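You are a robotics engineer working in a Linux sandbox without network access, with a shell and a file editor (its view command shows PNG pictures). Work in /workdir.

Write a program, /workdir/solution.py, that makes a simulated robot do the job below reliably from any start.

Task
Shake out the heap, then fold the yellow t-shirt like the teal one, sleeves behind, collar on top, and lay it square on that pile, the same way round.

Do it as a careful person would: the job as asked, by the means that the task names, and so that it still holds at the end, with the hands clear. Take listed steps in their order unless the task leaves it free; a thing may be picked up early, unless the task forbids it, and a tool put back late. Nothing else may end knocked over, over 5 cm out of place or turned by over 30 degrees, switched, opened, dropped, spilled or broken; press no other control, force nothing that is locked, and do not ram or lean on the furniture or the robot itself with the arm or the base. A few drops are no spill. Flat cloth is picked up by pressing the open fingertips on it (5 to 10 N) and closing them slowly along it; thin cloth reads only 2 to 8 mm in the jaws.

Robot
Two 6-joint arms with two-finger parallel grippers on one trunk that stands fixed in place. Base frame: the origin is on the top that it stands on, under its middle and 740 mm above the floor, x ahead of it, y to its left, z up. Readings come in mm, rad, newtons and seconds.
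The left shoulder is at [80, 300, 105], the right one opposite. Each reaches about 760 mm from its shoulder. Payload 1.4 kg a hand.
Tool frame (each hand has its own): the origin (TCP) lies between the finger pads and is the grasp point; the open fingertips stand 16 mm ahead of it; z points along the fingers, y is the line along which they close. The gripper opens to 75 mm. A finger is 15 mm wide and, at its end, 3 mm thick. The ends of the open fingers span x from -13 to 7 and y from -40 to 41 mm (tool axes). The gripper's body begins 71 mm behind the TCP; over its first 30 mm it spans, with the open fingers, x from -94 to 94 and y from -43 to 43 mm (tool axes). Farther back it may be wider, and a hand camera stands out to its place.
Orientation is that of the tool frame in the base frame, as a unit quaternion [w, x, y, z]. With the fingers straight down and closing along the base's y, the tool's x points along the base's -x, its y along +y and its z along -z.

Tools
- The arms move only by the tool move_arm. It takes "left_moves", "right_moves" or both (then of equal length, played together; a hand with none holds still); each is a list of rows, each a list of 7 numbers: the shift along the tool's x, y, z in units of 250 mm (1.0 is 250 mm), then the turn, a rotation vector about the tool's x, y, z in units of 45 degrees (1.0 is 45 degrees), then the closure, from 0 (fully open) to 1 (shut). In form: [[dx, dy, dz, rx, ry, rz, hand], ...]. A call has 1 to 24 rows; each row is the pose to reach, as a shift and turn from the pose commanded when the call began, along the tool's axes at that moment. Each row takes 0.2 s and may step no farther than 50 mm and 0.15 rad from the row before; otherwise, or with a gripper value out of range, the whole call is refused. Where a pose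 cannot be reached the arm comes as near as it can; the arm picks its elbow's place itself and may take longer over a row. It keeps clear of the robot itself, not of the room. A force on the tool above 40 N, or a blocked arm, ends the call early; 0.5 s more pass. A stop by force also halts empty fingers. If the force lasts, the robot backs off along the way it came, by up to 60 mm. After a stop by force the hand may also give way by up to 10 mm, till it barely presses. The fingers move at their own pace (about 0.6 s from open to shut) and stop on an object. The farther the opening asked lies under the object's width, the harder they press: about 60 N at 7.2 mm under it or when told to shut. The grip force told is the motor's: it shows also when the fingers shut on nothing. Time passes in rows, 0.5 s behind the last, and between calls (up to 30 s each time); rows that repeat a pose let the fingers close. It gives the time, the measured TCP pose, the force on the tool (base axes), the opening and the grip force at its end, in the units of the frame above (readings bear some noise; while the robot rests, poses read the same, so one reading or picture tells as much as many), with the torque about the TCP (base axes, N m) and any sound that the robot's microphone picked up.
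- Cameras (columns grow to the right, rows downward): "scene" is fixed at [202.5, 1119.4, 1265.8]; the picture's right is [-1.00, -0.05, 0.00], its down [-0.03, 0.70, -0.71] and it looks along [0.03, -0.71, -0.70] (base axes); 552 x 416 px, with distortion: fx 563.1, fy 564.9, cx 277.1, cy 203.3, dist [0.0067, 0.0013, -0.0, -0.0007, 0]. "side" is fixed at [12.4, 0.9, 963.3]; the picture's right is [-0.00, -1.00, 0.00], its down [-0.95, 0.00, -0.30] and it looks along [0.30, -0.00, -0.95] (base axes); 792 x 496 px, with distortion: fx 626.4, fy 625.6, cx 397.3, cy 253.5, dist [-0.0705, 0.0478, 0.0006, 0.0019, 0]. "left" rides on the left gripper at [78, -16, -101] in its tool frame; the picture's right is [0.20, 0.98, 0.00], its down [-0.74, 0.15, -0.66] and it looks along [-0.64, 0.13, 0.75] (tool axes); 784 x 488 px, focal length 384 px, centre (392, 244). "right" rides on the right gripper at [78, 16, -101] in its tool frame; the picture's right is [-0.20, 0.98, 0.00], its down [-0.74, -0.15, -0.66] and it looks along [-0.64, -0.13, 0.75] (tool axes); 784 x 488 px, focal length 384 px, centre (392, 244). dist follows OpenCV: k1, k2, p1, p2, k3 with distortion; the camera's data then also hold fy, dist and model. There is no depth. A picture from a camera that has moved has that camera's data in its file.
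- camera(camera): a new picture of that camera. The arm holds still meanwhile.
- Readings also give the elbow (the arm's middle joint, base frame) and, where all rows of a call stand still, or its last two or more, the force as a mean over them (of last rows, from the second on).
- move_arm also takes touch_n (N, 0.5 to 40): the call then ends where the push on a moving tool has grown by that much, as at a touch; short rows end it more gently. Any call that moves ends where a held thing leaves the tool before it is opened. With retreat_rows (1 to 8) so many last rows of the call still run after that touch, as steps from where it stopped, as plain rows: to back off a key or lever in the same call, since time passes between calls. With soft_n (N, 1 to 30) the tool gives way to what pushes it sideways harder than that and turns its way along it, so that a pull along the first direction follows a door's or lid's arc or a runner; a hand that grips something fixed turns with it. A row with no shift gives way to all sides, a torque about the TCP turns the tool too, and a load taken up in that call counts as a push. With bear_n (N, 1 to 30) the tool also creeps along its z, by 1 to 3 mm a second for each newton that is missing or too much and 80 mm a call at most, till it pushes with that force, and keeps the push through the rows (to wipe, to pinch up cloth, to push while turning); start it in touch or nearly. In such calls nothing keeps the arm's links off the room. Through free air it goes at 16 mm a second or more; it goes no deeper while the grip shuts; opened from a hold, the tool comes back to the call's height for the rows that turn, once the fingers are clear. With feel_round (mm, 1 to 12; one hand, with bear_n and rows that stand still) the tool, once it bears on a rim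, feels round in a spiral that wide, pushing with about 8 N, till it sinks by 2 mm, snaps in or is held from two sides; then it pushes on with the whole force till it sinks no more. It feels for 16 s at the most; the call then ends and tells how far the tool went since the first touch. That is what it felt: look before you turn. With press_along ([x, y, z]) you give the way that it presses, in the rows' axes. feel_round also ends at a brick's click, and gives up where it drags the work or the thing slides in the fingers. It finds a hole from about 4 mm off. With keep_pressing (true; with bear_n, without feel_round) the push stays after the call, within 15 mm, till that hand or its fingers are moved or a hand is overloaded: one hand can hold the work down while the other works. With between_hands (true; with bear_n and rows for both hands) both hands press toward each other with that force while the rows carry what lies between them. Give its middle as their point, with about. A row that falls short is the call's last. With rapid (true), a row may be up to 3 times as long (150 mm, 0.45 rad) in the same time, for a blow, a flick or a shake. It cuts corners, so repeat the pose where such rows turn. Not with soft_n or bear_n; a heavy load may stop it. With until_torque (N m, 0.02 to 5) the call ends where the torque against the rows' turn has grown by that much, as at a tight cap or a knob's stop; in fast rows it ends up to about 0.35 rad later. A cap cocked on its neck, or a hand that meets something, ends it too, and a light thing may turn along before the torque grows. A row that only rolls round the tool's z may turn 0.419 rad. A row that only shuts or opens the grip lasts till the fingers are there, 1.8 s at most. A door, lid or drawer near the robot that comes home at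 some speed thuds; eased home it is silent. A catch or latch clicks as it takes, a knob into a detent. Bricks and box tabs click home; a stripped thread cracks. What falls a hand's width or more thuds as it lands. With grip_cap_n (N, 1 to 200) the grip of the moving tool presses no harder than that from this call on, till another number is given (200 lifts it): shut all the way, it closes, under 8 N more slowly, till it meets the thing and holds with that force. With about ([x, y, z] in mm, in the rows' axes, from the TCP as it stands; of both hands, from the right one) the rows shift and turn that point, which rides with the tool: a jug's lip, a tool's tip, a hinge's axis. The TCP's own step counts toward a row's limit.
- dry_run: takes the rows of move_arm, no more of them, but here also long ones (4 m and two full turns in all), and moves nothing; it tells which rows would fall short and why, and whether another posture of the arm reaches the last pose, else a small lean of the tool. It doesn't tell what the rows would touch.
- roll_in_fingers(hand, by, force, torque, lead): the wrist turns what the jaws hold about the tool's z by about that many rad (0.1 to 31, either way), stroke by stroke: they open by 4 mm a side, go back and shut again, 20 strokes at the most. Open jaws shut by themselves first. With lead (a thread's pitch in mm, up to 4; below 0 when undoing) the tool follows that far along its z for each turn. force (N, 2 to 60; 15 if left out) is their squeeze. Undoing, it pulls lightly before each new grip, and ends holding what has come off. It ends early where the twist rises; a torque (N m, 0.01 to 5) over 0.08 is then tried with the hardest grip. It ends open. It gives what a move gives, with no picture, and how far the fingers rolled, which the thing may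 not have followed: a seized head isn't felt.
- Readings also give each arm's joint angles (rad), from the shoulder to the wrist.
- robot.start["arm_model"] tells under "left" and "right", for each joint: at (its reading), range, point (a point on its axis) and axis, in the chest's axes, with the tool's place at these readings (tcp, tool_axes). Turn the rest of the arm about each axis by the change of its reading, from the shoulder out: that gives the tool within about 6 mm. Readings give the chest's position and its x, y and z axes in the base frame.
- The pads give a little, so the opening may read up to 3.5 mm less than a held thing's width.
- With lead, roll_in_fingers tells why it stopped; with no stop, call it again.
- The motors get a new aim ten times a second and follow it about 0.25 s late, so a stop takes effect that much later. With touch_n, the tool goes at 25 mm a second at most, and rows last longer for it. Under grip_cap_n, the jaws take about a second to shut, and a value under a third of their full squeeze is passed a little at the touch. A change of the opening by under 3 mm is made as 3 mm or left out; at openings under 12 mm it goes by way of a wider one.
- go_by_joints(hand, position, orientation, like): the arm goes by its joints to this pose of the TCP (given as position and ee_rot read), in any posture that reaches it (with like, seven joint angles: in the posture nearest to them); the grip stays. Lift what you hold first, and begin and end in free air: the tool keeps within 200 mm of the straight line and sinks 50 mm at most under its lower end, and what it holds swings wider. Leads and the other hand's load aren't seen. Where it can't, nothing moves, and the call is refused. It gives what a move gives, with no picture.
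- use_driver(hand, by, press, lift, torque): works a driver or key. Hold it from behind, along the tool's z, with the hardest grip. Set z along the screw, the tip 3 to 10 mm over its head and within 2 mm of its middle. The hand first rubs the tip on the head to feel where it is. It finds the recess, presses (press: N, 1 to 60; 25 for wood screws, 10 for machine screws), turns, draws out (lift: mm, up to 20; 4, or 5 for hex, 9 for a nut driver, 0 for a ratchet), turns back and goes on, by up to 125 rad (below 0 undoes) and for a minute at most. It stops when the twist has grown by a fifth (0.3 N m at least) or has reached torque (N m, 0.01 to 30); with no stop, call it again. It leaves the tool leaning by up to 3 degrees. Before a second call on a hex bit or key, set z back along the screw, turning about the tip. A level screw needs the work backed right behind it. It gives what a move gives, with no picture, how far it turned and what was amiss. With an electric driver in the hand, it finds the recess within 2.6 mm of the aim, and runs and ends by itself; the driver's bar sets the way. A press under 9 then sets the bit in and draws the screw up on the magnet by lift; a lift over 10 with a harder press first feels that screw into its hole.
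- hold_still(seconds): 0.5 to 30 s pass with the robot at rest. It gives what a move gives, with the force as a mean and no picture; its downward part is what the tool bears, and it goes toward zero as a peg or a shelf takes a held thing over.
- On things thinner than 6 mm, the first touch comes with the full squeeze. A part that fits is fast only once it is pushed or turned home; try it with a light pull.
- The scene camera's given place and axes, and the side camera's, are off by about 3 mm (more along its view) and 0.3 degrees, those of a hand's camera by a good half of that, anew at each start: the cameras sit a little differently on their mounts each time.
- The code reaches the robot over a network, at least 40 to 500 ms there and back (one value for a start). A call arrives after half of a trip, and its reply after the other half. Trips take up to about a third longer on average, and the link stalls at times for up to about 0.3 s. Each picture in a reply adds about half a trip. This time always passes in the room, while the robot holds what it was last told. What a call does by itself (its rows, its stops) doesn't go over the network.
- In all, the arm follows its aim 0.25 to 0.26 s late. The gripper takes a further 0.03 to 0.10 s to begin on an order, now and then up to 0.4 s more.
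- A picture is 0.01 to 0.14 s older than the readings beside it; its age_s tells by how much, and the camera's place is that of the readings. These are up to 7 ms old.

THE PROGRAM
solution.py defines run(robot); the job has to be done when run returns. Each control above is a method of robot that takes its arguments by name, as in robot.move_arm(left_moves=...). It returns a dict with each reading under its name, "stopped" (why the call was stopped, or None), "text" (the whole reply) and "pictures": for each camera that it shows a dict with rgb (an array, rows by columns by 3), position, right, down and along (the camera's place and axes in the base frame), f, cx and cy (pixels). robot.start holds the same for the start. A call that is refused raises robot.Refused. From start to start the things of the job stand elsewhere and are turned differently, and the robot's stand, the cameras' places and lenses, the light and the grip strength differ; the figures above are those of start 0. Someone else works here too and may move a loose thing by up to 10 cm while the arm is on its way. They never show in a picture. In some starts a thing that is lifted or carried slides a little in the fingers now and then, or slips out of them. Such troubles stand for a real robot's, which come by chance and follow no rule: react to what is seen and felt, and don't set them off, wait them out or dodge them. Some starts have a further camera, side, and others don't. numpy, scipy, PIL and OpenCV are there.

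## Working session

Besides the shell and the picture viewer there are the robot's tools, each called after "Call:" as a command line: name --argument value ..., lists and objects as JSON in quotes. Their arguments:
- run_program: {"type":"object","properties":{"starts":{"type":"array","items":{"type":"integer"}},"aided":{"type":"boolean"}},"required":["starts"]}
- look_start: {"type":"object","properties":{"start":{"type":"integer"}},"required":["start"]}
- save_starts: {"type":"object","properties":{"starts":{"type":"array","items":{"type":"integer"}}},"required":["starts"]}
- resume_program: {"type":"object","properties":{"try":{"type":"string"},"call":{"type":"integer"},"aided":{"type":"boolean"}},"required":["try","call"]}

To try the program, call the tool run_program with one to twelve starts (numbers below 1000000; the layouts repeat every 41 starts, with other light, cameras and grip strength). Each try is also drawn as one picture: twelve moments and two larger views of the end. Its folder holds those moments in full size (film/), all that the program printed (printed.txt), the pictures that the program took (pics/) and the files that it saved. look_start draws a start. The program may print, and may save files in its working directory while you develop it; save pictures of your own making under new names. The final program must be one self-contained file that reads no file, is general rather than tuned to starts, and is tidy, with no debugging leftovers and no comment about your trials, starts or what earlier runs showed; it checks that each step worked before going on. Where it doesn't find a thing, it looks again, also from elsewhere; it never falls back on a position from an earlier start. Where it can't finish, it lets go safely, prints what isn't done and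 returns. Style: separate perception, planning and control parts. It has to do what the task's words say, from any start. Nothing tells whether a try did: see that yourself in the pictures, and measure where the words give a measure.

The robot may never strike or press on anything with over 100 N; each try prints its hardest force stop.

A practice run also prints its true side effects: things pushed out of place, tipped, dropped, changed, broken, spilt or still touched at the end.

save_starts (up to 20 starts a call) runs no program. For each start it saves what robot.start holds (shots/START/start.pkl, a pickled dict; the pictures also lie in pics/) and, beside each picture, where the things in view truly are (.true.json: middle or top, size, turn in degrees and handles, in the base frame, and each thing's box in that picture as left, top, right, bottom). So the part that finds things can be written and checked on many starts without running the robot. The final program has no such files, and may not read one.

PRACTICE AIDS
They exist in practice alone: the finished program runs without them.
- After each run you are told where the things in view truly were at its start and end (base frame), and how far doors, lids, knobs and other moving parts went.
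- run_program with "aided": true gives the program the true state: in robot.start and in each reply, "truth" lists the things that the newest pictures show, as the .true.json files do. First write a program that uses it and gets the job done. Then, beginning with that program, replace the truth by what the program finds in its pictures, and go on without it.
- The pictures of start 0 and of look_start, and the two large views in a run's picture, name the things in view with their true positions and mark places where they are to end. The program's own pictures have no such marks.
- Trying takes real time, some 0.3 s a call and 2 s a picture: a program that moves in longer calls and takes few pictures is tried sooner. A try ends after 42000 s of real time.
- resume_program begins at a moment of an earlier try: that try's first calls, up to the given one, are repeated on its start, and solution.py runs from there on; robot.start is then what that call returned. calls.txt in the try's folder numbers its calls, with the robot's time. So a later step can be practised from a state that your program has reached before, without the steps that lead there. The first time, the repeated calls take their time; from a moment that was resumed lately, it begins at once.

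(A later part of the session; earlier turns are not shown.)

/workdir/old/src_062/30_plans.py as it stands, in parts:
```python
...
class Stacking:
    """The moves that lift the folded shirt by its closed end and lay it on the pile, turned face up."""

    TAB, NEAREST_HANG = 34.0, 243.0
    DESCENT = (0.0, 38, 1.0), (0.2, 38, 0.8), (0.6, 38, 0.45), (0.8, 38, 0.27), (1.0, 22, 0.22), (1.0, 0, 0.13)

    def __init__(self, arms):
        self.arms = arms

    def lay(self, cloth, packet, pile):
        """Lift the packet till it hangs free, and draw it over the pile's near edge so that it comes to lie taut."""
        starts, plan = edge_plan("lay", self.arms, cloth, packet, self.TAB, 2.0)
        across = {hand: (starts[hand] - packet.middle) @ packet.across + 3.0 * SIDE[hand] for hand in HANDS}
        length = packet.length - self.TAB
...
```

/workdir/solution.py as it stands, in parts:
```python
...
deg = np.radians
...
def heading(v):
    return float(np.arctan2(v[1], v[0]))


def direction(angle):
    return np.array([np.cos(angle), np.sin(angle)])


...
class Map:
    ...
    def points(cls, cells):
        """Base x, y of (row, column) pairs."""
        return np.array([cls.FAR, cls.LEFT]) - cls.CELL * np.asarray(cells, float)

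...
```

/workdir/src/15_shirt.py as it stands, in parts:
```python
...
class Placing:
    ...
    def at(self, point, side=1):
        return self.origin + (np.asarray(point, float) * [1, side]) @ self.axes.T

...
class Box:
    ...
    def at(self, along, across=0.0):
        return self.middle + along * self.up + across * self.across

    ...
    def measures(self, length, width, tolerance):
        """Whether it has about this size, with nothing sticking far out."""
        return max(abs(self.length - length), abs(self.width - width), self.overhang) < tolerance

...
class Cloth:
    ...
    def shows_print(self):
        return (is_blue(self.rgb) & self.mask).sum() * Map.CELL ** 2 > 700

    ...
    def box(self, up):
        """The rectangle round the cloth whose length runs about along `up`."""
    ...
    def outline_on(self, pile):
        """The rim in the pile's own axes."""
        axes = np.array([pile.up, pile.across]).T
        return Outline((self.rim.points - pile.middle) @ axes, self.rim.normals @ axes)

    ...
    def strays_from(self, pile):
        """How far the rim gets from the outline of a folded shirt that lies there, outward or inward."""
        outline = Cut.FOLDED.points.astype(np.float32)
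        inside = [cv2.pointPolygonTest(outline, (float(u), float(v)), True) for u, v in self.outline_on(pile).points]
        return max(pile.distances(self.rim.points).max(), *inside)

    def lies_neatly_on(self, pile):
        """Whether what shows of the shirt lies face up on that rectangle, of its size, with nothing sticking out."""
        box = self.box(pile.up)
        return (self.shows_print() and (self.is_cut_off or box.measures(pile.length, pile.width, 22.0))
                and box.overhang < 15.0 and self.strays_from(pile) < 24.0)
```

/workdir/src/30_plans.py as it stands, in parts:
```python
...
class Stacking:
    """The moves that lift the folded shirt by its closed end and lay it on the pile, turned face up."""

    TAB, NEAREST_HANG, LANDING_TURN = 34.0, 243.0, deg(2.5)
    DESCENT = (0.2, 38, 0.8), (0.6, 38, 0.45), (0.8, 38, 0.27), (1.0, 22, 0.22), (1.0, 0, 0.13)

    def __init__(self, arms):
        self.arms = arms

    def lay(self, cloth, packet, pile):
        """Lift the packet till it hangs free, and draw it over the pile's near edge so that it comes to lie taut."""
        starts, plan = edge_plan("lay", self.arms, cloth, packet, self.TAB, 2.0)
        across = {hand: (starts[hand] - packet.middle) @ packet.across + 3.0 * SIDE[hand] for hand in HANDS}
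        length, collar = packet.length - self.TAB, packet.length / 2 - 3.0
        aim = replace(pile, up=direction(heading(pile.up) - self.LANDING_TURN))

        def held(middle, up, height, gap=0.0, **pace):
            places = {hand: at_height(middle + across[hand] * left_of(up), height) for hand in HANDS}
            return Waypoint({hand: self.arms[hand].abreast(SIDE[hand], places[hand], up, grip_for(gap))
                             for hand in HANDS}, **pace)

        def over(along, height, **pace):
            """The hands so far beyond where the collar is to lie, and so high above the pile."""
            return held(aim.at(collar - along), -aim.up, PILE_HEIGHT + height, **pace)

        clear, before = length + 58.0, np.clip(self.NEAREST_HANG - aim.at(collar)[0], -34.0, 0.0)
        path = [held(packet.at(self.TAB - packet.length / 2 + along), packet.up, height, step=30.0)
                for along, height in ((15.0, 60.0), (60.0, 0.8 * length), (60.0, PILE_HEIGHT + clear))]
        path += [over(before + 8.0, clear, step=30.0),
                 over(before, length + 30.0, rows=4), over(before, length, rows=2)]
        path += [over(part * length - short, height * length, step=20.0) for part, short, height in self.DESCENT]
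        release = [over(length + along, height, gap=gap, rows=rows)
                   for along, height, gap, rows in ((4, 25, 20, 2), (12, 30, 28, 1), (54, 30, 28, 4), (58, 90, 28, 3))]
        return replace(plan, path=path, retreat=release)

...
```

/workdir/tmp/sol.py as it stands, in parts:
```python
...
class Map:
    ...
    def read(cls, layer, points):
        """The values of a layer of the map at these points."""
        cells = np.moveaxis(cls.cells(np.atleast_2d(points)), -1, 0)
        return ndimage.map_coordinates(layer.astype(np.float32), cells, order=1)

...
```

```bash
cd /workdir && cat dev/mk.sh dev/p2.py dev/g1.py; cat src/40_control.py
```

```text
#!/bin/bash
cd /workdir; cat src/*.py dev/hook.py "$@" > solution.py; python3 -m py_compile solution.py; date
_wrap(Stacking,'press',lambda s,o,p: log('PLAN press'))
_gl=Hands._glide
def _glide(self, stroke):
    hand=stroke.hand; out=[]; mv=self.body.move
    def m(w):
        ok=mv(w); out.append(f"{self.body.height(hand)-self.lifts[hand]-stroke.touch.position[2]:.0f}/{self.body.reading[hand+'_ft_force'][2]:.0f}"); return ok
    self.body.move=m; _gl(self,stroke); del self.body.move
    log('GLIDE',hand[0],round(float(self.lifts[hand])),'lean',round(np.degrees(np.arccos(min(1,-stroke.touch.axes[2,2])))),f'{len(out)-1} of {len(stroke.way)}',*out)
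Hands._glide=_glide


# ----------------------------------------------------------------------------------------------
# Control: moves
# ----------------------------------------------------------------------------------------------

class Line:
    """A move of the TCP, straight or swinging round the arm's foot; the tool turns as the joints would take it."""

    def __init__(self, arm, start, goal, swing=False):
        self.arm, self.start, self.swing = arm, start, swing
        self.first, reached, _ = arm.nearest(start)
        self.last, self.goal, _ = arm.nearest(goal)
        self.offset = turn_between(reached.axes, start.axes)
        self.length = np.linalg.norm(self.goal.position - start.position)
        self.turn = np.linalg.norm(turn_between(start.axes, self.goal.axes))

    def at(self, part):
        if part >= 1:
            return self.goal
        ends, weights = (self.start.position, self.goal.position), (1 - part, part)
        position = np.dot(weights, ends)
        if self.swing:
            distance = np.dot(weights, [self.arm.distance(end) for end in ends])
            bearing = np.dot(weights, [self.arm.bearing(end) for end in ends])
            position[:2] = self.arm.foot + distance * direction(bearing)
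        joints = np.dot(weights, (self.first, self.last))
        wanted = Pose(position, self.arm.forward(joints)[1], np.dot(weights, (self.start.grip, self.goal.grip)))
        pose = self.arm.nearest(wanted, joints)[1]
        return replace(pose, axes=turned(pose.axes, (1 - part) * self.offset))


class Body:
    """Both arms: turns paths in the base frame into rows.

    `models` are the arms as the robot reckons them, and `aims` their commanded poses; `arms` are the true ones.
    """

    ROWS_A_CALL = 24

    def __init__(self, robot):
        self.robot = robot
        self.reading = robot.start
        chest = np.array(robot.start["chest position"])
        self.models = {hand: Arm(robot.start["arm_model"][hand], chest) for hand in HANDS}
        self.arms = dict(self.models)
        self.aims, self.exact = {}, {}
        for hand in HANDS:
            self._take_measured_pose(hand)

    def pose(self, hand):
        """Where the hand has truly been sent."""
        return self.models[hand].pose_for(self.arms[hand], self.aims[hand])

    def joints(self, hand):
        return np.array(self.reading[hand + "_joint angles"])[Arm.JOINTS]

    def height(self, hand):
        """How high the TCP truly is."""
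        turn, shift = self.models[hand].motion_to(self.arms[hand], self.joints(hand))
        return (turn @ self.reading[hand + "_position"] + shift)[2]

    def gap(self, hand):
        return self.reading[hand + "_finger_gap"]

    def holds(self, hand):
        return self.aims[hand].grip == SHUT and self.gap(hand) > 0.6

    def picture(self, camera):
        picture = self.robot.camera(camera=camera)["pictures"][camera]
        if camera in HANDS:
            return camera_moved(picture, *self.models[camera].motion_to(self.arms[camera], self.joints(camera)))
        return picture

    def _take_measured_pose(self, hand):
        w, x, y, z = self.reading[hand + "_ee_rot"]
        grip = SHUT if self.reading[hand + "_finger_force"] > 8 else grip_for(self.gap(hand))
        axes = Rotation.from_quat([x, y, z, w]).as_matrix()
        self.aims[hand], self.exact[hand] = Pose(np.array(self.reading[hand + "_position"]), axes, grip), False

    def jump(self, hand, pose):
        """Go through free air by the joints; this also makes the commanded pose known exactly."""
        joints, aim, _ = self.models[hand].nearest(self.arms[hand].pose_for(self.models[hand], pose))
        x, y, z, w = Rotation.from_matrix(aim.axes).as_quat()
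        self.reading = self.robot.go_by_joints(
            hand=hand, position=aim.position.tolist(), orientation=[w, x, y, z],
            like=np.insert(joints, 2, 0.0).tolist())
        if self.reading["stopped"]:
            self._take_measured_pose(hand)
        else:
            self.aims[hand], self.exact[hand] = replace(aim, grip=self.aims[hand].grip), True

    def move(self, waypoints):
        """Go through the waypoints. Returns False if the move ended early."""
        for rapid, group in groupby(waypoints, key=lambda waypoint: waypoint.rapid):
            rows = self._rows(list(group), rapid)
            while rows:
                count = self._rows_in_call(rows)
                if not self._play(rows[:count], rapid):
                    return False
                rows = rows[count:]
        return True

    def _rows(self, waypoints, rapid):
        hands = [hand for hand in HANDS if any(hand in waypoint.poses for waypoint in waypoints)]
        longest, widest = (148.0, 0.42) if rapid else (49.0, 0.14)
        rows, now = [], dict(self.aims)
        for waypoint in waypoints:
            goals = {h: self.arms[h].pose_for(self.models[h], pose) for h, pose in waypoint.poses.items()}
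            lines = {h: Line(self.models[h], now[h], goals.get(h, now[h]), waypoint.swing) for h in hands}
            length = max(line.length for line in lines.values())
            count = int(np.ceil(max(waypoint.rows or length / waypoint.step, length / longest,
                                    max(line.turn for line in lines.values()) / widest, 1)))
            while True:
                part = [{h: line.at((k + 1) / count) for h, line in lines.items()} for k in range(count)]
                excess = max(max(np.linalg.norm(turn_between(a[h].axes, b[h].axes)) / widest,
                                 np.linalg.norm(a[h].position - b[h].position) / longest)
                             for a, b in zip([now] + part, part) for h in hands)
                if excess <= 1:
                    break
                if count > 100:
                    raise GiveUp("an arm finds no smooth way to its next place")
                count = max(count + 1, int(count * min(excess, 2.0)))
            rows += part
            now.update(part[-1])
        return rows

    def _rows_in_call(self, rows):
        """A call takes a limited number of rows, and well under half a turn in all."""
        for count, row in enumerate(rows[:self.ROWS_A_CALL]):
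            if any(np.linalg.norm(turn_between(self.aims[h].axes, pose.axes)) > 2.0 for h, pose in row.items()):
                return count
        return self.ROWS_A_CALL

    def _moves(self, rows):
        moves = {}
        for hand in rows[0]:
            start = self.aims[hand]
            moves[hand + "_moves"] = [
                np.r_[start.axes.T @ (row[hand].position - start.position) / 250.0,
                      start.axes.T @ turn_between(start.axes, row[hand].axes) / (np.pi / 4),
                      np.clip(row[hand].grip, OPEN, SHUT)].tolist() for row in rows]
        return moves

    def _play(self, rows, rapid):
        self.reading = self.robot.move_arm(**self._moves(rows), **({"rapid": True} if rapid else {}))
        if self.reading["stopped"] or "out of reach" in self.reading["text"]:
            for hand in rows[0]:
                self._take_measured_pose(hand)
            return False
        self.aims.update(rows[-1])
        return all(np.linalg.norm(self.reading[h + "_position"] - aim.position) < 50 for h, aim in rows[-1].items())


# ----------------------------------------------------------------------------------------------
# Control: handling cloth
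# ----------------------------------------------------------------------------------------------

class Hands:
    """Carries out plans: goes there, pinches, follows the path and lets go."""

    def __init__(self, body):
        self.body = body
        self.lifts = dict.fromkeys(HANDS, 0.0)

    def _resting(self, hand):
        pose = Pose(np.array([190.0, SIDE[hand] * 540.0, 230.0]), tool_axes(SIDE[hand] * deg(62), deg(30)))
        return replace(pose, grip=self.body.aims[hand].grip)

    def park(self):
        """Take both arms out of the view onto the middle of the table."""
        poses = {hand: self._resting(hand) for hand in HANDS}
        self.body.move([Waypoint(poses, swing=True)])
        for hand in HANDS:
            if not self.body.exact[hand]:
                self.body.jump(hand, poses[hand])

    def uncover_pile(self):
        """Swing the left arm over the middle of the table, out of the view onto the pile."""
        pose = Pose(np.array([215.0, -110.0, 200.0]), tool_axes(deg(-69), deg(35)), self.body.aims["left"].grip)
        self.body.move([Waypoint({"right": self._resting("right")}, swing=True), Waypoint({"left": pose}, swing=True)])

    def survey(self, hand, poses):
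        """The joints' readings and the picture of a hand's own camera at each of these poses."""
        views = []
        for pose in poses:
            self.body.move([Waypoint({hand: pose}, swing=True), Waypoint({hand: pose}, rows=2)])
            views.append((self.body.joints(hand), self.body.picture(hand)))
        return views

    def hover(self, plan):
        """Bring the open hands above their grasps."""
        grip = grip_for(plan.bite)
        way = [replace(w, poses={h: replace(pose, grip=grip) for h, pose in w.poses.items()}) for w in plan.approach]
        above = {h: replace(grasp.pose.moved([0, 0, plan.hover]), grip=grip) for h, grasp in plan.grasps.items()}
        return self.body.move(way + [Waypoint(above, swing=not way)])

    def feel(self, poses):
        """Lower the fingertips till they press on a surface, and note how much higher than planned it reads."""
        depths = {h: -5.0 - self.body.arms[h].pressing_depth(pose.position) for h, pose in poses.items()}
        if not self.body.move([Waypoint(poses, rows=3).raised(dict.fromkeys(poses, 24.0)),
                               Waypoint(poses, rows=5).raised(depths)]):
            return False
        self.lifts.update({h: min(self.body.height(h) - pose.position[2], 15.0) for h, pose in poses.items()})
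        return True

    def pinch(self, plan):
        """Pinch the cloth; a hand that gets too little of it tries again, harder and farther in."""
        empty = list(plan.grasps)
        for attempt in range(3):
            touch, way = self._pinch_way(plan, empty, attempt)
            if not (self.feel(touch) and self.move(way)):
                return False
            empty = [hand for hand in plan.grasps if self.body.gap(hand) < plan.least_gap]
            if not empty:
                return True
        return False

    def _pinch_way(self, plan, hands, attempt):
        """Where the open fingertips touch, and how they press on the cloth, close slowly and lift a little."""
        def at(closed, drawn, height=0.0, press=1.0 + 0.3 * attempt):
            gap, poses = plan.bite * (1 - closed), {}
            for hand in hands:
                pose, inward = plan.grasps[hand].pose, plan.grasps[hand].inward
                depth = press * self.body.arms[hand].pressing_depth(pose.position) - height
                shift = at_height((7.0 * attempt + drawn * plan.draw) * inward, fingertip_drop(pose.axes, gap) - depth)
                poses[hand] = replace(pose.moved(shift), grip=grip_for(gap))
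            return poses

        closing = [at(0, 0.15, -2), at(0.3, 0.45), at(0.6, 0.8, -2), at(1, 1), at(1, 1)]
        lifting = [at(1, 1, height) for height in (3, 7, 25)]
        return at(0, 0, press=0.0), [Waypoint(poses) for poses in closing + lifting]

    def move(self, way):
        """Go along a way whose heights count from the surface that was last felt."""
        return self.body.move([waypoint.raised(self.lifts) for waypoint in way])

    def move_or_rise(self, way):
        """Go along a way that leaves the hands clear; if it ends early, they open and rise instead."""
        done = self.move(way)
        if not done:
            self.rise([hand for hand in HANDS if any(hand in waypoint.poses for waypoint in way)])
        return done

    def follow(self, path):
        """Go along a path; tells whether its hands still hold the cloth at the end."""
        return self.move(path) and all(self.body.holds(hand) for hand in path[-1].poses)

    def stroke(self, stroke):
        """Feel for the surface, go the stroke's way and rise."""
        hand, touch, up = stroke.hand, stroke.touch, [0, 0, 115 if stroke.glides else 80]
        if (self.body.move([Waypoint({hand: touch.moved(up)}, swing=True)])
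                and self.feel({hand: touch}) and self.move(stroke.approach)):
            if stroke.glides:
                self._glide(stroke)
            else:
                self.move(stroke.way)
        self.body.move([Waypoint({hand: self.body.pose(hand).moved(up)})])

    def _glide(self, stroke):
        """Push and draw back. What the soft arm is too high or low at one waypoint is made up for at the next.

        Fingertips that creep up the pile's side would leave its lower shirt behind, so the push ends there.
        """
        hand, extra = stroke.hand, 0.0
        for count, waypoint in enumerate(stroke.way):
            if not self.move([waypoint.raised({hand: extra})]):
                return
            height = self.body.height(hand) - self.lifts[hand]
            extra = np.clip(extra + 0.5 * (waypoint.poses[hand].position[2] - height), -10.0, 10.0)
            if count > 2 and height - stroke.touch.position[2] > 0.4 * PILE_HEIGHT:
                break
        back = unit(stroke.way[count - 1].poses[hand].position - waypoint.poses[hand].position)
        self.body.move([Waypoint({hand: self.body.pose(hand).moved(28.0 * back + [0, 0, 4])}, step=22.0)])

    def put_back(self, grasps):
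        """Take what is still held back to where it lay, and let go."""
        held = {h: replace(grasps[h].pose.moved([0, 0, 40]), grip=SHUT) for h in grasps if self.body.holds(h)}
        self.rise([hand for hand in grasps if hand not in held])
        if held:
            self.body.move([Waypoint(held)])
            self.let_go({hand: -24.0 * grasps[hand].inward for hand in held})

    def let_go(self, away):
        """Open a little and draw the fingers off the cloth, each hand by its shift; then open and rise."""
        def at(part, height, rows, extra=0.0):
            return Waypoint({h: replace(start[h].moved(at_height(part * np.asarray(shift), height)),
                                        grip=grip_for(gaps[h] + extra)) for h, shift in away.items()}, rows=rows)

        start, gaps = {h: self.body.pose(h) for h in away}, {h: self.body.gap(h) + 13.0 for h in away}
        if not self.body.move([at(0.1, 0, 1), at(0.2, 0, 1), at(1, 4, 3), at(1, 30, 1, 8), at(1, 75, 1, 16)]):
            self.rise(away)

    def rise(self, hands):
        """Open and go straight up."""
        for height in (4.0, 70.0) if hands else ():
            self.body.move([Waypoint({h: replace(self.body.pose(h).moved([0, 0, height]), grip=grip_for(45.0))
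                                      for h in hands}, rows=3)])
```

```bash
cd /workdir && cat src/20_arms.py src/17_calibration.py; cat dev/v4.py
```

```text
# ----------------------------------------------------------------------------------------------
# Planning: the arms' kinematics
# ----------------------------------------------------------------------------------------------

OPEN, SHUT = 0.0, 1.0
FULL_GAP = 75.0
TIP_AHEAD = 16.0


def grip_for(gap):
    return float(np.clip(1 - gap / FULL_GAP, OPEN, SHUT))


def tool_axes(yaw, lean=0.0, toward=None):
    """Fingers down and closing across `yaw`; then their tips lean toward a heading (`yaw` if none)."""
    hinge = -left_of(direction(yaw if toward is None else toward))
    return turned(Rotation.from_euler("ZY", [yaw, np.pi]).as_matrix(), lean * at_height(hinge, 0.0))


def fingertip_drop(axes, gap):
    """How far the lowest corner of the fingertips lies under the TCP."""
    return float(np.abs(axes[2, :2]) @ [8.0, gap / 2] - TIP_AHEAD * axes[2, 2])


def yaw_of(axes):
    """The yaw that the tool has once it is stood upright."""
    hinge = np.cross(axes[:, 2], [0.0, 0.0, -1.0])
    upright = turned(axes, unit(hinge) * np.arctan2(np.linalg.norm(hinge), -axes[2, 2]))
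    return heading(-upright[:, 0])


def turn_between(a, b):
    """The rotation vector that takes the axes a to the axes b, in the base frame."""
    return Rotation.from_matrix(b @ a.T).as_rotvec()


def turned(axes, rotvec):
    return Rotation.from_rotvec(rotvec).as_matrix() @ axes


@dataclass
class Pose:
    position: np.ndarray
    axes: np.ndarray
    grip: float = OPEN

    @classmethod
    def of_tips(cls, tips, axes, grip=SHUT):
        """The pose that has the middle of the fingertips there."""
        return cls(np.asarray(tips, float) - TIP_AHEAD * axes[:, 2], axes, grip)

    def moved(self, shift):
        return replace(self, position=self.position + np.asarray(shift, float))


@dataclass
class Grasp:
    """A pose on the surface under the cloth, the way into the cloth, the yaw, and the yaw that would suit best."""

    pose: Pose
    inward: np.ndarray
    yaw: float = 0.0
    ideal_yaw: float = 0.0


@dataclass
class Waypoint:
    """Poses for one hand or both, and how to get there: in rows of `step` mm, or in so many rows."""

    poses: dict
    step: float = 48.0
    rows: int = 0
    swing: bool = False
    rapid: bool = False

    def raised(self, lifts):
        """The same waypoint with each hand higher by its lift."""
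        return replace(self, poses={hand: pose.moved([0, 0, lifts[hand]]) for hand, pose in self.poses.items()})


class Arm:
    """The kinematics of one arm, from the model that the robot gives."""

    JOINTS = [0, 1, 3, 4, 5, 6]
    LIMIT_MARGIN = np.array([0.1, 0.1, 0.1, 0.05, 0.3, 0.06])
    STRAIGHTEST_ELBOW = 0.62
    WIDEST_ROLL = deg(112)
    ABREAST_YAW = deg(102)

    def __init__(self, model, chest):
        self.rest = np.array(model["at"])[self.JOINTS]
        limits = np.array(model["range"])[self.JOINTS]
        self.low, self.high = limits[:, 0] + self.LIMIT_MARGIN, limits[:, 1] - self.LIMIT_MARGIN
        self.low[2] = self.STRAIGHTEST_ELBOW
        self.points = np.array(model["point"])[self.JOINTS] + chest
        self.axes = np.array([unit(a) for a in np.array(model["axis"])[self.JOINTS]])
        self.cross = [np.cross(np.eye(3), a) for a in self.axes]
        self.tcp = np.array(model["tcp"]) + chest
        self.tool = Rotation.from_matrix(np.array(model["tool_axes"]).T).as_matrix()
        self.foot = self.points[0, :2]

    def corrected(self, offsets, shift):
        """The arm whose joints stand so much beyond their readings; its tool's place at rest moves by `shift`."""
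        arm = copy(self)
        arm.rest = self.rest - offsets
        shift = shift + self.tcp - arm.forward(self.rest)[0]
        arm.points, arm.tcp = self.points + shift, self.tcp + shift
        return arm

    def motion_to(self, other, joints):
        """The turn and the shift that take this arm's tool to where another has it at the same readings."""
        (tcp, tool), (other_tcp, other_tool) = self.forward(joints)[:2], other.forward(joints)[:2]
        turn = other_tool @ tool.T
        return turn, other_tcp - turn @ tcp

    def pose_for(self, other, pose):
        """The pose that another arm has where this one comes nearest to the given pose."""
        joints, pose, _ = self.nearest(pose)
        turn, shift = self.motion_to(other, joints)
        return Pose(turn @ pose.position + shift, turn @ pose.axes, pose.grip)

    def forward(self, joints):
        """The TCP, the tool's axes, and a point and the axis of each joint."""
        rot, shift, points, axes = np.eye(3), np.zeros(3), [], []
        for point, axis, k, angle in zip(self.points, self.axes, self.cross, joints - self.rest):
            points.append(rot @ point + shift)
            axes.append(rot @ axis)
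            step = np.eye(3) + np.sin(angle) * k + (1 - np.cos(angle)) * k @ k
            shift = shift + rot @ (point - step @ point)
            rot = rot @ step
        return rot @ self.tcp + shift, rot @ self.tool, np.array(points), np.array(axes)

    def nearest(self, pose, seed=None):
        """The reachable pose nearest to this one; the position counts before the turn.

        Gives its joints, the pose, and by how much (mm, rad) it falls short.
        """
        joints, weight = np.clip(self._seed(pose) if seed is None else seed, self.low, self.high), 20.0
        for _ in range(40):
            tcp, tool, points, axes = self.forward(joints)
            error = np.r_[pose.position - tcp, weight * turn_between(tool, pose.axes)]
            jacobian = np.r_[np.cross(axes, tcp - points).T, weight * axes.T]
            free = np.ones(6, bool)
            while True:
                j = jacobian * free
                step = np.linalg.solve(j.T @ j + 40 * np.eye(6), j.T @ error)
                blocked = free & (((joints <= self.low) & (step < 0)) | ((joints >= self.high) & (step > 0)))
                if not blocked.any():
                    break
                free &= ~blocked
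            size = np.abs(step).max()
            if size < 1e-3:
                break
            joints = np.clip(joints + step * min(1.0, 0.3 / size), self.low, self.high)
        short = np.linalg.norm(error[:3]), np.linalg.norm(error[3:]) / weight
        if short[0] > 1.0 or short[1] > 0.005:
            pose = Pose(tcp if short[0] > 1.0 else pose.position, tool, pose.grip)
        return joints, pose, short

    def _seed(self, pose):
        """A posture with the arm swung toward the pose and the hand rolled toward it."""
        seed = self.rest.copy()
        bearing = self.bearing(pose.position)
        seed[0] += self.axes[0, 2] * bearing
        seed[5] += self.axes[5, 2] * wrap(yaw_of(pose.axes) - bearing)
        return seed

    def bearing(self, point):
        return heading(np.asarray(point[:2]) - self.foot)

    def distance(self, point):
        return float(np.linalg.norm(np.asarray(point[:2]) - self.foot))

    def swung(self, pose, bearing):
        """The pose in which the arm, its posture unchanged, has swung round its foot to that bearing."""
        place = at_height(self.foot + self.distance(pose.position) * direction(bearing), pose.position[2])
        return Pose(place, turned(pose.axes, [0, 0, bearing - self.bearing(pose.position)]), pose.grip)

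    def pressing_depth(self, point):
        """How far under a surface the soft arm has to aim to press on it with 5 to 10 N."""
        return 0.033 * self.distance(point)

    def reaches(self, pose):
        shift, turn = self.nearest(pose)[2]
        return shift < 1.5 and turn < 0.02

    def has_room(self, pose):
        """Whether it reaches the pose with the wrist clear of its foot, and so the elbow clear of what's behind."""
        wrist = self.forward(self.nearest(pose)[0])[2][3]
        return self.reaches(pose) and self.distance(wrist) > 145.0

    def stance(self, position, yaw, grip=SHUT, least_lean=0.0):
        """The most upright pose there: the tool leans outward when far or high, inward near the arm's foot."""
        bearing = self.bearing(position)
        yaw = bearing + np.clip(yaw - bearing, -self.WIDEST_ROLL, self.WIDEST_ROLL)
        least = least_lean - 28.0 * np.clip((175.0 - self.distance(position)) / 70.0, 0.0, 1.0)
        return self.first_reached(Pose(np.array(position, float), tool_axes(yaw, deg(lean), bearing), grip)
                                  for lean in np.arange(least, 101.0, 5.0))

    def first_reached(self, poses):
        """The first of these poses that the arm reaches, else the one that it comes nearest to."""
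        missed = []
        for pose in poses:
            shift, turn = self.nearest(pose)[2]
            if shift < 1.5 and turn < 0.02:
                return pose
            missed.append((shift + 60.0 * turn, pose))
        return min(missed, key=lambda miss: miss[0])[1]

    def abreast(self, side, tips, up, grip=SHUT):
        """A pose for hands that hold an edge side by side: the wrists lean apart, and back as far as needed."""
        axes = tool_axes(heading(up) - side * self.ABREAST_YAW, deg(28), heading(up) - side * np.pi / 2)
        return self.first_reached(Pose.of_tips(tips, turned(axes, -lean * at_height(left_of(up), 0.0)), grip)
                                  for lean in deg(np.arange(0, 60, 3)))

    def grasp(self, point, inward, later=(), tilt=0.0, floor=0.0):
        """The best way to pinch at a point with jaws that close along `inward`, or None.

        The hand tilts by up to `tilt`, so that the outer finger is the lower one and gets under the cloth's edge.
        `later` holds the (place, turn) pairs that the hand has to get to afterwards.
        """
        bearing, line, options = self.bearing(point), heading(left_of(inward)), []
        for ideal in (bearing + wrap(line - bearing), bearing + wrap(line + np.pi - bearing)):
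            twist = max([0.0] + [abs(ideal + turn - self.bearing(place)) - self.WIDEST_ROLL for place, turn in later])
            for skew, lean, slope in product(deg(np.arange(-60, 61, 7.5)), deg([0, 10, 20, 28, 35]),
                                             np.arange(tilt, -0.01, -deg(6))):
                roll = ideal + skew - bearing
                camera_on_foot = self.distance(point) < 175 and abs(roll) < deg(45)
                if abs(roll) <= self.WIDEST_ROLL and not camera_on_foot:
                    cost = abs(skew) + 0.5 * lean + 0.1 * abs(roll) + 0.7 * twist + 1.5 * (tilt - slope)
                    options.append((cost, ideal + skew, lean * np.sign(np.cos(roll)), slope, ideal))
        for _, yaw, lean, slope, ideal in sorted(options)[:400]:
            hinge = direction(yaw) * np.sign(left_of(direction(yaw)) @ inward)
            pose = Pose(at_height(point, floor), turned(tool_axes(yaw, lean), slope * at_height(hinge, 0.0)))
            if all(self.reaches(pose.moved([0, 0, z])) for z in (40, 10)):
                return Grasp(pose, inward, yaw, ideal)
        return None


# ----------------------------------------------------------------------------------------------
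# Perception: where the hands truly are
# ----------------------------------------------------------------------------------------------

def camera_moved(picture, turn, shift):
    axes = {name: turn @ picture[name] for name in ("right", "down", "along")}
    return dict(picture, position=turn @ picture["position"] + shift, **axes)


class Calibration:
    """Finds how far an arm is off its readings, by laying its camera's pictures of the table on an overview.

    The unknowns are six joint offsets and a small shift. `views` holds pairs of joint readings and a picture.
    """

    SPREAD = np.r_[deg([0.7, 0.7, 1.3, 3.0, 2.0, 3.0]), 4.0, 4.0, 4.0]
    COARSE, FINE = 4, 2

    def __init__(self, model, overview, views):
        self.model = model
        self.views = [(joints, self._toned(picture, 2.5)) for joints, picture in views]
        self.grains = {step: self._grain(self._toned(overview, 0.4 * step), step) for step in (self.COARSE, self.FINE)}

    def true_arm(self):
        """The arm that suits the pictures best, or the model if none makes them agree."""
        guesses = np.random.default_rng(0).normal(0.0, self.SPREAD, (16, 9))
        errors = max((self._refined(guess, self.COARSE) for guess in guesses), key=lambda fit: fit[1])[0]
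        errors, likeness = self._refined(errors, self.FINE)
        return self.model.corrected(errors[:6], errors[6:]) if likeness > 0.55 else self.model

    @staticmethod
    def _toned(picture, blur):
        """The picture with brightness and chroma in place of its colours."""
        brightness = np.log(picture["rgb"].astype(np.float32).sum(-1) + 10.0)
        return dict(picture, rgb=cv2.GaussianBlur(np.dstack([brightness, *chroma(picture["rgb"])]), (0, 0), blur))

    @staticmethod
    def _grain(picture, step):
        """The table's pattern on the map, free of light and shade, and the cells that show the bare table."""
        points, (tones, bare) = Map.grid(0.0, step), Map.draw(picture, 0.0, step)
        bare &= (points[..., 0] < TABLE_END - 10.0) & (np.abs(points[..., 1]) < 370.0)
        bare &= np.linalg.norm(points - picture["position"], axis=-1) < 3.0 * picture["position"][2]
        if bare.any():
            bare &= np.all(np.abs(tones - np.median(tones[bare], axis=0)) < (0.45, 0.12, 0.18), axis=-1)
        weights = ndimage.binary_erosion(bare, iterations=8 // step).astype(np.float32)
        fine, broad = (cv2.GaussianBlur(tones[..., 0] * weights, (0, 0), width)
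                       / (cv2.GaussianBlur(weights, (0, 0), width) + 1e-4) for width in (0.7, 3.0))
        return fine - broad, ndimage.binary_erosion(weights)

    def _refined(self, errors, step):
        """Better values for the unknowns, and how alike the patterns then are."""
        for _ in range(8):
            arm = self.model.corrected(errors[:6], errors[6:])
            terms, misses, likeness = zip(*(self._compared(arm, *view, step) for view in self.views))
            terms, misses = np.vstack([*terms, np.diag(1 / self.SPREAD)]), np.hstack([*misses, -errors / self.SPREAD])
            errors = errors + np.linalg.solve(terms.T @ terms, terms.T @ misses)
        return errors, np.mean(likeness)

    def _compared(self, arm, joints, picture, step):
        """How one view's pattern changes with each unknown, how it misses the overview's, and how alike they are."""
        picture = camera_moved(picture, *self.model.motion_to(arm, joints))
        (ours, bare), (theirs, known) = self._grain(picture, step), self.grains[step]
        bare &= known
        if bare.sum() < 4000 / step ** 2:
            return np.zeros((0, 9)), [], 0.0
        ours, theirs = (grain / (grain[bare].std() + 1e-6) for grain in (ours, theirs))
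        slopes = np.stack([*np.gradient(ours + theirs), 0 * ours], -1)[bare] / (2 * Map.CELL * step)
        points, misses = Map.grid(0.0, step)[bare], (theirs - ours)[bare]
        rays = points - picture["position"]
        slopes[:, 2] = -np.sum(slopes * rays, axis=1) / rays[:, 2]
        pivots, axes = arm.forward(joints)[2:]
        at_rest = np.cross(self.model.axes, self.model.tcp - self.model.points)
        by_joints = np.cross(points, slopes) @ axes.T - slopes @ (np.cross(axes, pivots) + at_rest).T
        weights = 0.035 * step / np.sqrt(1 + misses ** 2)
        return np.c_[by_joints, slopes] * weights[:, None], misses * weights, np.mean((ours * theirs)[bare])
def _final(job):
    if job.home is not None:
        a=job.body.arms['left']; q=np.minimum(job.pile.middle,(400,520)); job.hands.survey('left',[a.stance(at_height(q,165.0),a.bearing(q),OPEN)]); log('TRUE',_teal(job)); job.hands.park()
_do=Job.do
def _d(job):
    try: _do(job)
    except Exception: log(traceback.format_exc()); raise
    _final(job)
Job.do=_d
```

```bash
cd /workdir && cat dev/hook.py; grep -n "STRAYS" runs/069_start452/log.txt; cat tmp/end3.py tmp/fin.py
```

```text
import os, time, json, pickle, sys, traceback
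_LOG=open('log.txt','a')
def log(*a):
    print(*[np.round(x,1).tolist() if isinstance(x,np.ndarray) else (round(x,2) if isinstance(x,float) else x) for x in a],file=_LOG,flush=True)
START=int(''.join(c for c in os.getcwd().split('start')[-1].split('_')[0] if c.isdigit()) or 0)
class Spy:
    def __init__(s,r):
        s._r=r; s.start=r.start; s.Refused=r.Refused; s.n=0; s.truth=None; s.t0=time.time(); s._truth(r.start)
    def _truth(s,out):
        for t in out.get('truth') or []:
            if 'yellow' in t['name']: s.truth=t
    def __getattr__(s,name):
        f=getattr(s._r,name)
        def g(**kw):
            t=time.time()
            try: out=f(**kw)
            except Exception as e:
                log('REFUSED',name,str(e)[:300]); raise
            s.n+=1; s._truth(out)
            if name=='camera':
                T=s.truth or {}
                log(f"#{s.n} t={out.get('time')} cam {kw['camera']} open={T.get('lies_open')} top={T.get('top_z')} own={T.get('own_corners')} neck={T.get('neck')}".replace('.0,',',').replace('.0]',']'))
            elif name!='dry_run':
                hs=[h for h in HANDS if h+'_moves' in kw or kw.get('hand')==h]
                log(f"#{s.n} t={out['time']} real {time.time()-t:.0f} {name} n={len(kw.get(hs[0]+'_moves',[])) if hs else 0}",*[f"| {h[0]} {np.round(out[h+'_position']).astype(int).tolist()} gap {out[h+'_finger_gap']}/{out[h+'_finger_force']:.0f} F {np.round(out[h+'_ft_force']).astype(int).tolist()}" for h in hs],out['stopped'] or '',*[l for l in out['text'].split('\n') if (':' not in l[:60] and not l.startswith('stopped') or 'sound' in l or 'short' in l) and 'joints allow' not in l])
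            return out
        return g
def keep(name,rgb): cv2.imwrite(name+'.png',np.ascontiguousarray(rgb[...,::-1]))
D=np.radians
def _wrap(cls,name,after):
    f=getattr(cls,name)
    def g(self,*a,**k):
        out=f(self,*a,**k); after(self,out,*a); return out
    setattr(cls,name,g)
def _box(b): return None if b is None else f"mid {np.round(b.middle).tolist()} up {np.degrees(heading(b.up)):.0f} L {b.length:.0f} W {b.width:.0f} over {b.overhang:.0f}"
_names={id(Cut.BODY):'BODY',id(Cut.RIGHT_SIDE):'RIGHT',id(Cut.HEM):'HEM',id(Cut.TOP):'TOP',id(Cut.FOLDED):'FOLDED'}
_wrap(Matcher,'fit',lambda s,p,part,*a: log('fit',_names.get(id(part)),p.score,p.origin,round(np.degrees(heading(p.up)))))
def _widths(c,b):
    U=(c.rim.points-b.middle)@b.up/b.length+0.5; V=(c.rim.points-b.middle)@b.across
    return [int(np.ptp(V[abs(U-u)<0.04])) for u in (0.12,0.3,0.5,0.7,0.85) if (abs(U-u)<0.04).any()]
_wrap(Cloth,'box',lambda s,b,*a: log('box',_box(b),_widths(s,b)))
_wrap(Cloth,'folded_box',lambda s,b,*a: log('pile',_box(b)))
_wrap(Cloth,'has_moved',lambda s,m,*a: m and log('MOVED'))
_wrap(Hands,'hover',lambda s,ok,p: log('PLAN',p.name,ok,{h:(np.round(g.pose.position[:2]).tolist(),round(np.degrees(yaw_of(g.pose.axes))),round(np.degrees(np.arccos(min(1,-g.pose.axes[2,2]))))) for h,g in p.grasps.items()}))
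_wrap(Hands,'pinch',lambda s,ok,p,*a: log('pinch',ok,[s.body.gap(h) for h in p.grasps]))
_wrap(Hands,'follow',lambda s,ok,p,*a: log('follow',ok,[s.body.gap(h) for h in p[-1].poses]))
_look=Job.look
def _logged_look(self,*a):
    c=_look(self,*a); log('LOOK'); return c
Job.look=_logged_look
_run=run
def run(robot):
    try: _run(Spy(robot))
    except Exception: log(traceback.format_exc()); raise
_init=Job.__init__
def _init2(self,robot):
    _init(self,robot)
    if robot.start['time']: self.cameras=['side','scene']
Job.__init__=_init2
def _profile(c,p):
    U=(c.points-p.origin)@p.up; V=(c.points-p.origin)@p.across
    log('profile',p.origin,round(np.degrees(heading(p.up))),[(int(V[abs(U-u)<8].max()),int(V[abs(U-u)<8].min())) for u in (30,130,230,310,380) if (abs(U-u)<8).any()])
PICS=set(); _cur=[None]
_wrap(Hands,'hover',lambda s,ok,p: _cur.__setitem__(0,p.name))
_wrap(Hands,'feel',lambda s,ok,p: log('feel',ok,{h[0]:round(float(s.lifts[h]),1) for h in p}))
_wrap(Calibration,'_refined',lambda s,o,e,step: step==s.FINE and log('CAL',round(float(o[1]),2),np.round(np.r_[np.degrees(o[0][:6]),o[0][6:]],2).tolist(),'at',np.round(s.model.rest,3).tolist()))
def _pb(b): return (round(b.middle[0]),round(b.middle[1]),round(np.degrees(heading(-b.up))))
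def _teal(job):
    T=getattr(job.body.robot,'_last',[])
    return [(t['name'].split()[1],np.round(t['centre'][:2]).tolist(),round(t['yaw']-90)) for t in T if 'folded' in t['name']]
_t=Spy._truth
def _tr(s,out):
    _t(s,out)
    if out.get('truth'): s._last=out['truth']
Spy._truth=_tr
_wrap(Job,'look_left',lambda s,c,col,*a: (log('LOOK' if col is is_yellow else 'PILE'),log('TRUE',_teal(s))))
_wrap(Cloth,'strays_from',lambda s,o,p: (log('STRAYS',float(o),'pile',_pb(p),'edges',np.round(s.box(p.up).offsets(p)))))
for _n in ('draw','push'): _wrap(Shifting,_n,lambda s,w,p,g,_n=_n: log('STROKE',_n,'from',_pb(p),'to',w and (w.hand[0],)+_pb(w.place),'goal',_pb(g)))
_wrap(Stacking,'pat',lambda s,o,p: log('PLAN pat'))
_wrap(Job,'stack',lambda s,ok,*a: log('RES',ok))
_wrap(Job,'return_pile',lambda s,ok,*a: log('BACK',ok,_box(s.pile),_box(s.home)))

Box.offsets=lambda s,o: np.array([(s.middle-o.middle)@a+g*(u-t)/2 for g in (1,-1) for a,u,t in ((o.up,s.length,o.length),(o.across,s.width,o.width))])
286:STRAYS 15.44 pile (396, 156, 2) edges [3.0, 11.0, 1.0, 8.0]
import sys; sys.path.insert(0,'/workdir/dev')
from view import *
ims=[]
for r in runs(sys.argv[1]):
    S=shots(r); L=open(r+'/log.txt').read()
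    k=[i for i,o in enumerate(S) if o['plan'].startswith('pat') and o['kind']=='LOOK']
    m=re.search(r'STRAYS \S+ pile \((\S+), (\S+), (\S+)\)',L)
    if not k or not m: continue
    o=dict(S[k[0]],own=None); res=0.85; xr,yr=(240,550),(10,320)
    im=draw(o,res,xr=xr,yr=yr,z=54); x,y,a=map(float,m.groups()); a=np.radians(a); R=np.array([[np.cos(a),np.sin(a)],[-np.sin(a),np.cos(a)]])
    P=np.array([[1,1],[1,-1],[-1,-1],[-1,1]])*[114.5,94.5]@R+[x,y]
    cv2.polylines(im,[np.int32(np.c_[(yr[1]-P[:,1])/res,(xr[1]-P[:,0])/res])],True,(255,0,255),1,cv2.LINE_AA); ims.append(im)
save('/workdir/tmp/a.png',tile(ims,4))
import sys,glob,cv2,numpy as np
ims=[]
for d in sorted(glob.glob('runs/'+sys.argv[1])):
    f=sorted(glob.glob(d+'/pics/*_left.png'))[-1]
    im=cv2.resize(cv2.imread(f),(490,305),interpolation=cv2.INTER_AREA)
    cv2.putText(im,d.split('start')[-1],(5,20),0,0.7,(0,0,255),2); ims.append(im)
while len(ims)%3: ims.append(ims[0]*0)
cv2.imwrite('tmp/a.png',np.vstack([np.hstack(ims[i:i+3]) for i in range(0,len(ims),3)]))
```

View /workdir/runs/069_start452/film.png

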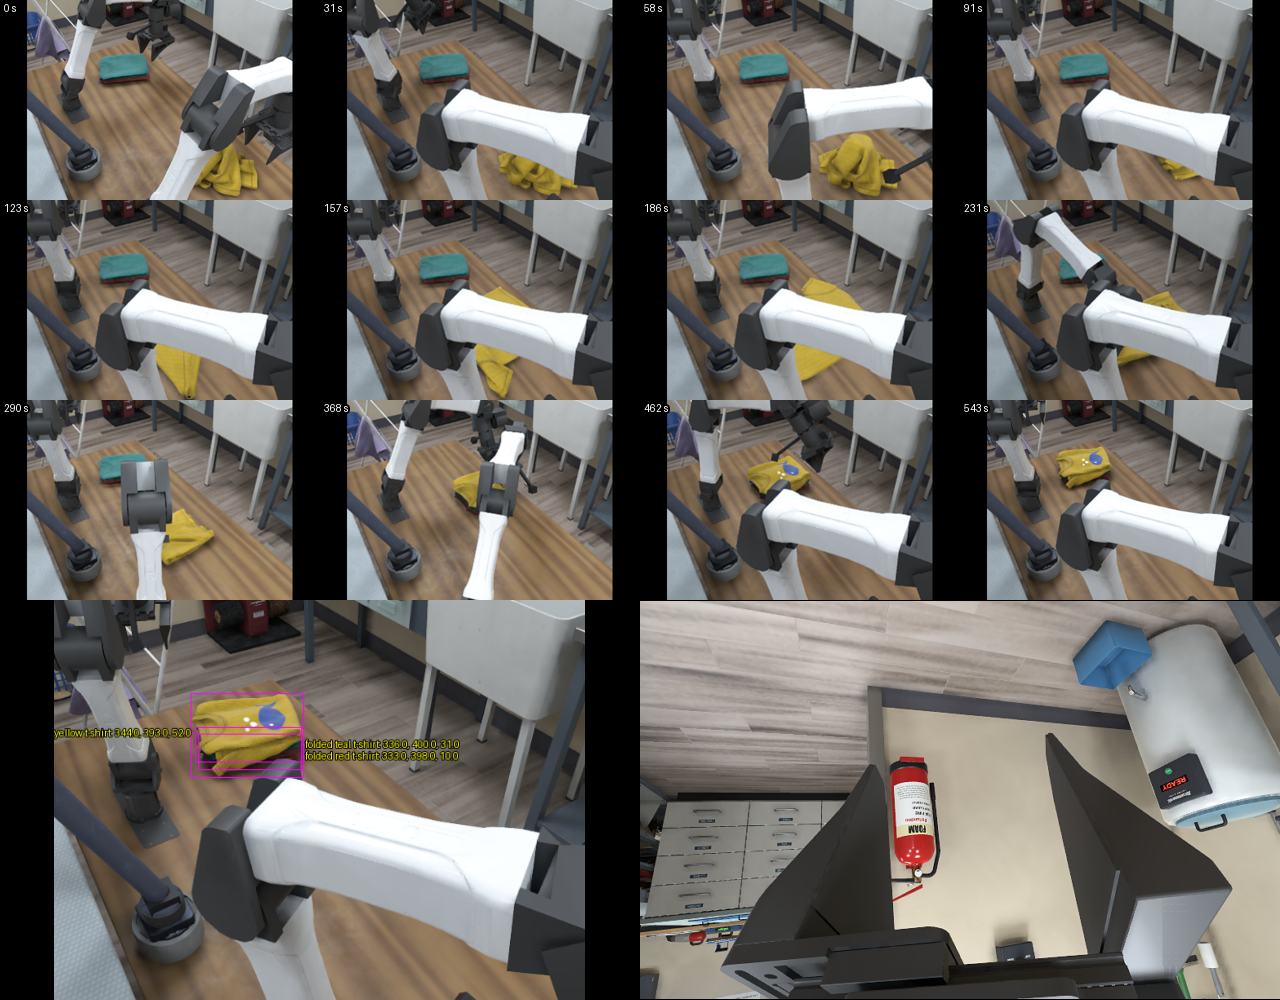

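```bash
cd /workdir && sed -n 275,292p runs/069_start452/log.txt | cut -c1-260; ls runs/069_start452; cat > tmp/neck.py <<'E'
import glob,re,sys,numpy as np
rows=[];E=[]
for d in sorted(sum([glob.glob('runs/'+a) for a in sys.argv[1:]],[])):
    try: L=open(d+'/log.txt').read().split('\n')
    except: continue
    neck=None;teal=None
    for l in L:
        m=re.search(r'cam side .*neck=(\[.*\])',l)
        if m: neck=np.array(eval(m[1]),float)
        if l.startswith('TRUE') and 'teal' in l:
            t=[t for t in eval(l[5:]) if t[0]=='teal'][0]; teal=t
        if l.startswith('STRAYS'):
            v=[float(x) for x in re.findall(r'-?\d+\.?\d*',l)]; E.append(v[4:]+v[:1])
            if neck is not None and teal:
                a=np.radians(teal[2]); R=np.array([[np.cos(a),np.sin(a)],[-np.sin(a),np.cos(a)]])
                rows.append(np.r_[(neck[:2]-teal[1])@R.T,(np.array(v[1:3])-teal[1])@R.T])
rows=np.array(rows);E=np.array(E)
print(len(rows)); print(np.percentile(rows,[10,25,50,75,90],axis=0).round(1))
print(len(E)); print(np.percentile(E,[5,10,25,50,75,90,95],axis=0).round(1))
s=np.maximum(E[:,1],-E[:,3]); print(sorted(zip(s,E[:,4]),reverse=True)[:20])
E
python3 tmp/neck.py "06[4-9]*"
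```

```text
#169 t=418.3 real 85 move_arm n=23 | l [363, 282, 135] gap 0.0/44 F [-1, 0, -2] | r [373, 22, 134] gap 0.0/43 F [2, 2, 1] 
#170 t=423.9 real 14 move_arm n=24 | l [352, 59, 167] gap 0.0/45 F [-1, 2, -1] | r [195, -542, 229] gap 0.0/43 F [2, 0, 1] 
#171 t=425.6 real 1 move_arm n=5 | l [211, -118, 192] gap 0.0/45 F [0, 0, -2] | r [194, -542, 229] gap 0.0/43 F [2, -1, 1] 
#172 t=None cam side open=0.29 top=75.0 own=[[305, 42, 21], [311, 199, 50], [353, 151, 52], [367, 170, 58]] neck=[290, 150, 43]
#173 t=430.5 real 4 move_arm n=19 | l [272, 505, 227] gap 0.0/44 F [0, 0, 2] | r [194, -542, 229] gap 0.0/43 F [1, 0, 1] 
#174 t=431.9 real 1 move_arm n=3 | l [187, 538, 232] gap 0.0/45 F [1, 0, 2] | r [194, -542, 229] gap 0.0/43 F [2, -1, 2] 
#175 t=None cam side open=0.29 top=75.0 own=[[305, 42, 21], [311, 199, 50], [353, 151, 52], [367, 170, 58]] neck=[290, 150, 43]
LOOK
TRUE []
box mid [394.0, 147.0] up -180 L 232 W 192 over 7 [181, 187, 189, 193, 199]
box mid [394.0, 147.0] up -180 L 232 W 192 over 7 [181, 187, 189, 193, 199]
STRAYS 15.44 pile (396, 156, 2) edges [3.0, 11.0, 1.0, 8.0]
RES True
STROKE push from (396, 156, 2) to ('r', 327, 265, 7) goal (335, 405, -23)
#176 t=436.2 real 3 move_arm n=14 | r [485, -228, 163] gap 51.9/0 F [-3, 0, -1] 
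#177 t=438.1 real 2 move_arm n=6 | r [445, 18, 136] gap 75.0/0 F [-2, 0, 0] 
#178 t=440.5 real 2 move_arm n=8 | r [445, 22, 17] gap 75.0/0 F [3, -3, 8] 
feel True {'r': -0.9}
calls.txt
film.png
log.txt
printed.txt
solution.py
67
[[-142.8 -390.2  -41.6 -378.9]
 [ -89.3 -352.9   19.5 -338.5]
 [   7.1 -286.3  106.2 -290.6]
 [ 105.2 -238.5  199.9 -208. ]
 [ 167.1 -182.2  260.7 -181.7]]
67
[[-6.7 -5.  -5.7 -1.7  7. ]
 [-3.4 -2.  -4.   0.   8.1]
 [ 0.   0.5 -2.   3.   9.8]
 [ 5.   3.   1.   5.  12.3]
 [ 8.   5.5  4.5  8.  14.3]
 [11.   9.   7.8 10.  18. ]
 [13.4 10.   9.  12.  21.6]]
[(np.float64(12.0), np.float64(11.89)), (np.float64(11.0), np.float64(15.8)), (np.float64(11.0), np.float64(15.44)), (np.float64(10.0), np.float64(25.18)), (np.float64(10.0), np.float64(13.85)), (np.float64(9.0), np.float64(26.61)), (np.float64(9.0), np.float64(17.21)), (np.float64(9.0), np.float64(16.12)), (np.float64(9.0), np.float64(12.79)), (np.float64(8.0), np.float64(14.43)), (np.float64(7.0), np.float64(19.54)), (np.float64(7.0), np.float64(10.48)), (np.float64(7.0), np.float64(10.41)), (np.float64(6.0), np.float64(19.47)), (np.float64(6.0), np.float64(13.19)), (np.float64(6.0), np.float64(12.45)), (np.float64(6.0), np.float64(8.75)), (np.float64(5.0), np.float64(24.74)), (np.float64(5.0), np.float64(14.19)), (np.float64(5.0), np.float64(13.33))]
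```

```bash
cd /workdir && cat > tmp/neck.py <<'E'
import glob,re,sys,numpy as np
rows=[];E=[]
for d in sorted(sum([glob.glob('runs/'+a) for a in sys.argv[1:]],[])):
    try: L=open(d+'/log.txt').read().split('\n')
    except: continue
    neck=None;teal=None
    for l in L:
        m=re.search(r'cam side .*neck=(\[.*\])',l)
        if m: neck=np.array(eval(m[1]),float)
        if l.startswith('STRAYS'):
            v=[float(x) for x in re.findall(r'-?\d+\.?\d*',l)]
            if neck is not None:
                a=np.radians(v[3]); R=np.array([[np.cos(a),np.sin(a)],[-np.sin(a),np.cos(a)]])
                rows.append(np.r_[(neck[:2]-v[1:3])@R.T,neck[2],-(v[5]+v[7])/2])
rows=np.array(rows)
print(len(rows)); print(np.percentile(rows,[5,10,25,50,75,90,95],axis=0).round(1))
E
python3 tmp/neck.py "06[4-9]*"; python3 tmp/neck.py "06[8-9]*"; cat runs/069_start452/printed.txt | head -20
```

```text
67
[[-115.7  -23.8   43.    -9.5]
 [-113.3  -22.9   43.    -8.5]
 [-109.9  -16.6   43.    -6. ]
 [-107.    -8.8   43.    -4. ]
 [-101.    -2.7   43.    -2. ]
 [ -96.9    2.4   43.     0.5]
 [ -95.8   10.5   43.     1. ]]
25
[[-115.   -25.2   43.   -10.7]
 [-113.4  -20.8   43.    -9.5]
 [-109.5  -14.3   43.    -7.5]
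 [-107.7   -8.3   43.    -5. ]
 [-103.7   -3.1   43.    -3.5]
 [ -98.5    8.4   43.     0.8]
 [ -97.1   10.6   43.     1. ]]
The yellow t-shirt lies folded on the pile.
```

```bash
cd /workdir && python3 - <<'E'
import re
p='src/15_shirt.py'; s=open(p).read()
old='''        box = self.box(pile.up)
        return (self.shows_print() and (self.is_cut_off or box.measures(pile.length, pile.width, 22.0))
                and box.overhang < 15.0 and self.strays_from(pile) < 24.0)
'''
new='''        box = self.box(pile.up)
        over_side = np.abs(self.outline_on(pile).points[:, 1]).max() - pile.width / 2
        return (self.shows_print() and (self.is_cut_off or box.measures(pile.length, pile.width, 22.0))
                and max(box.overhang, over_side) < 14.0 and self.strays_from(pile) < 24.0)
'''
assert old in s; open(p,'w').write(s.replace(old,new))
p='src/30_plans.py'; s=open(p).read()
old='''    TAB, NEAREST_HANG, LANDING_TURN = 34.0, 243.0, deg(2.5)
'''
new='''    TAB, NEAREST_HANG = 34.0, 243.0
    LANDING_SHIFT, LANDING_TURN = 4.0, deg(2.5)
'''
assert old in s; s=s.replace(old,new)
old='''        aim = replace(pile, up=direction(heading(pile.up) - self.LANDING_TURN))
'''
new='''        aim = replace(pile, middle=pile.at(0, -self.LANDING_SHIFT), up=direction(heading(pile.up) - self.LANDING_TURN))
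'''
assert old in s; s=s.replace(old,new); open(p,'w').write(s)
E
cat src/*.py > solution.py; awk 'length>120' solution.py; python3 -m py_compile solution.py && python3 -m pyflakes solution.py 2>&1 | head; cp -r src old/src_070; python3 -c "
used=set(range(44))|set(range(100,190))
print([(s,s%41) for s in (5101,5104,5107,5111,5114,5117,5121,5124,5128,5131,5134,5138)])"
```

```text
python3.13: No module named pyflakes
[(5101, 17), (5104, 20), (5107, 23), (5111, 27), (5114, 30), (5117, 33), (5121, 37), (5124, 40), (5128, 3), (5131, 6), (5134, 9), (5138, 13)]
```

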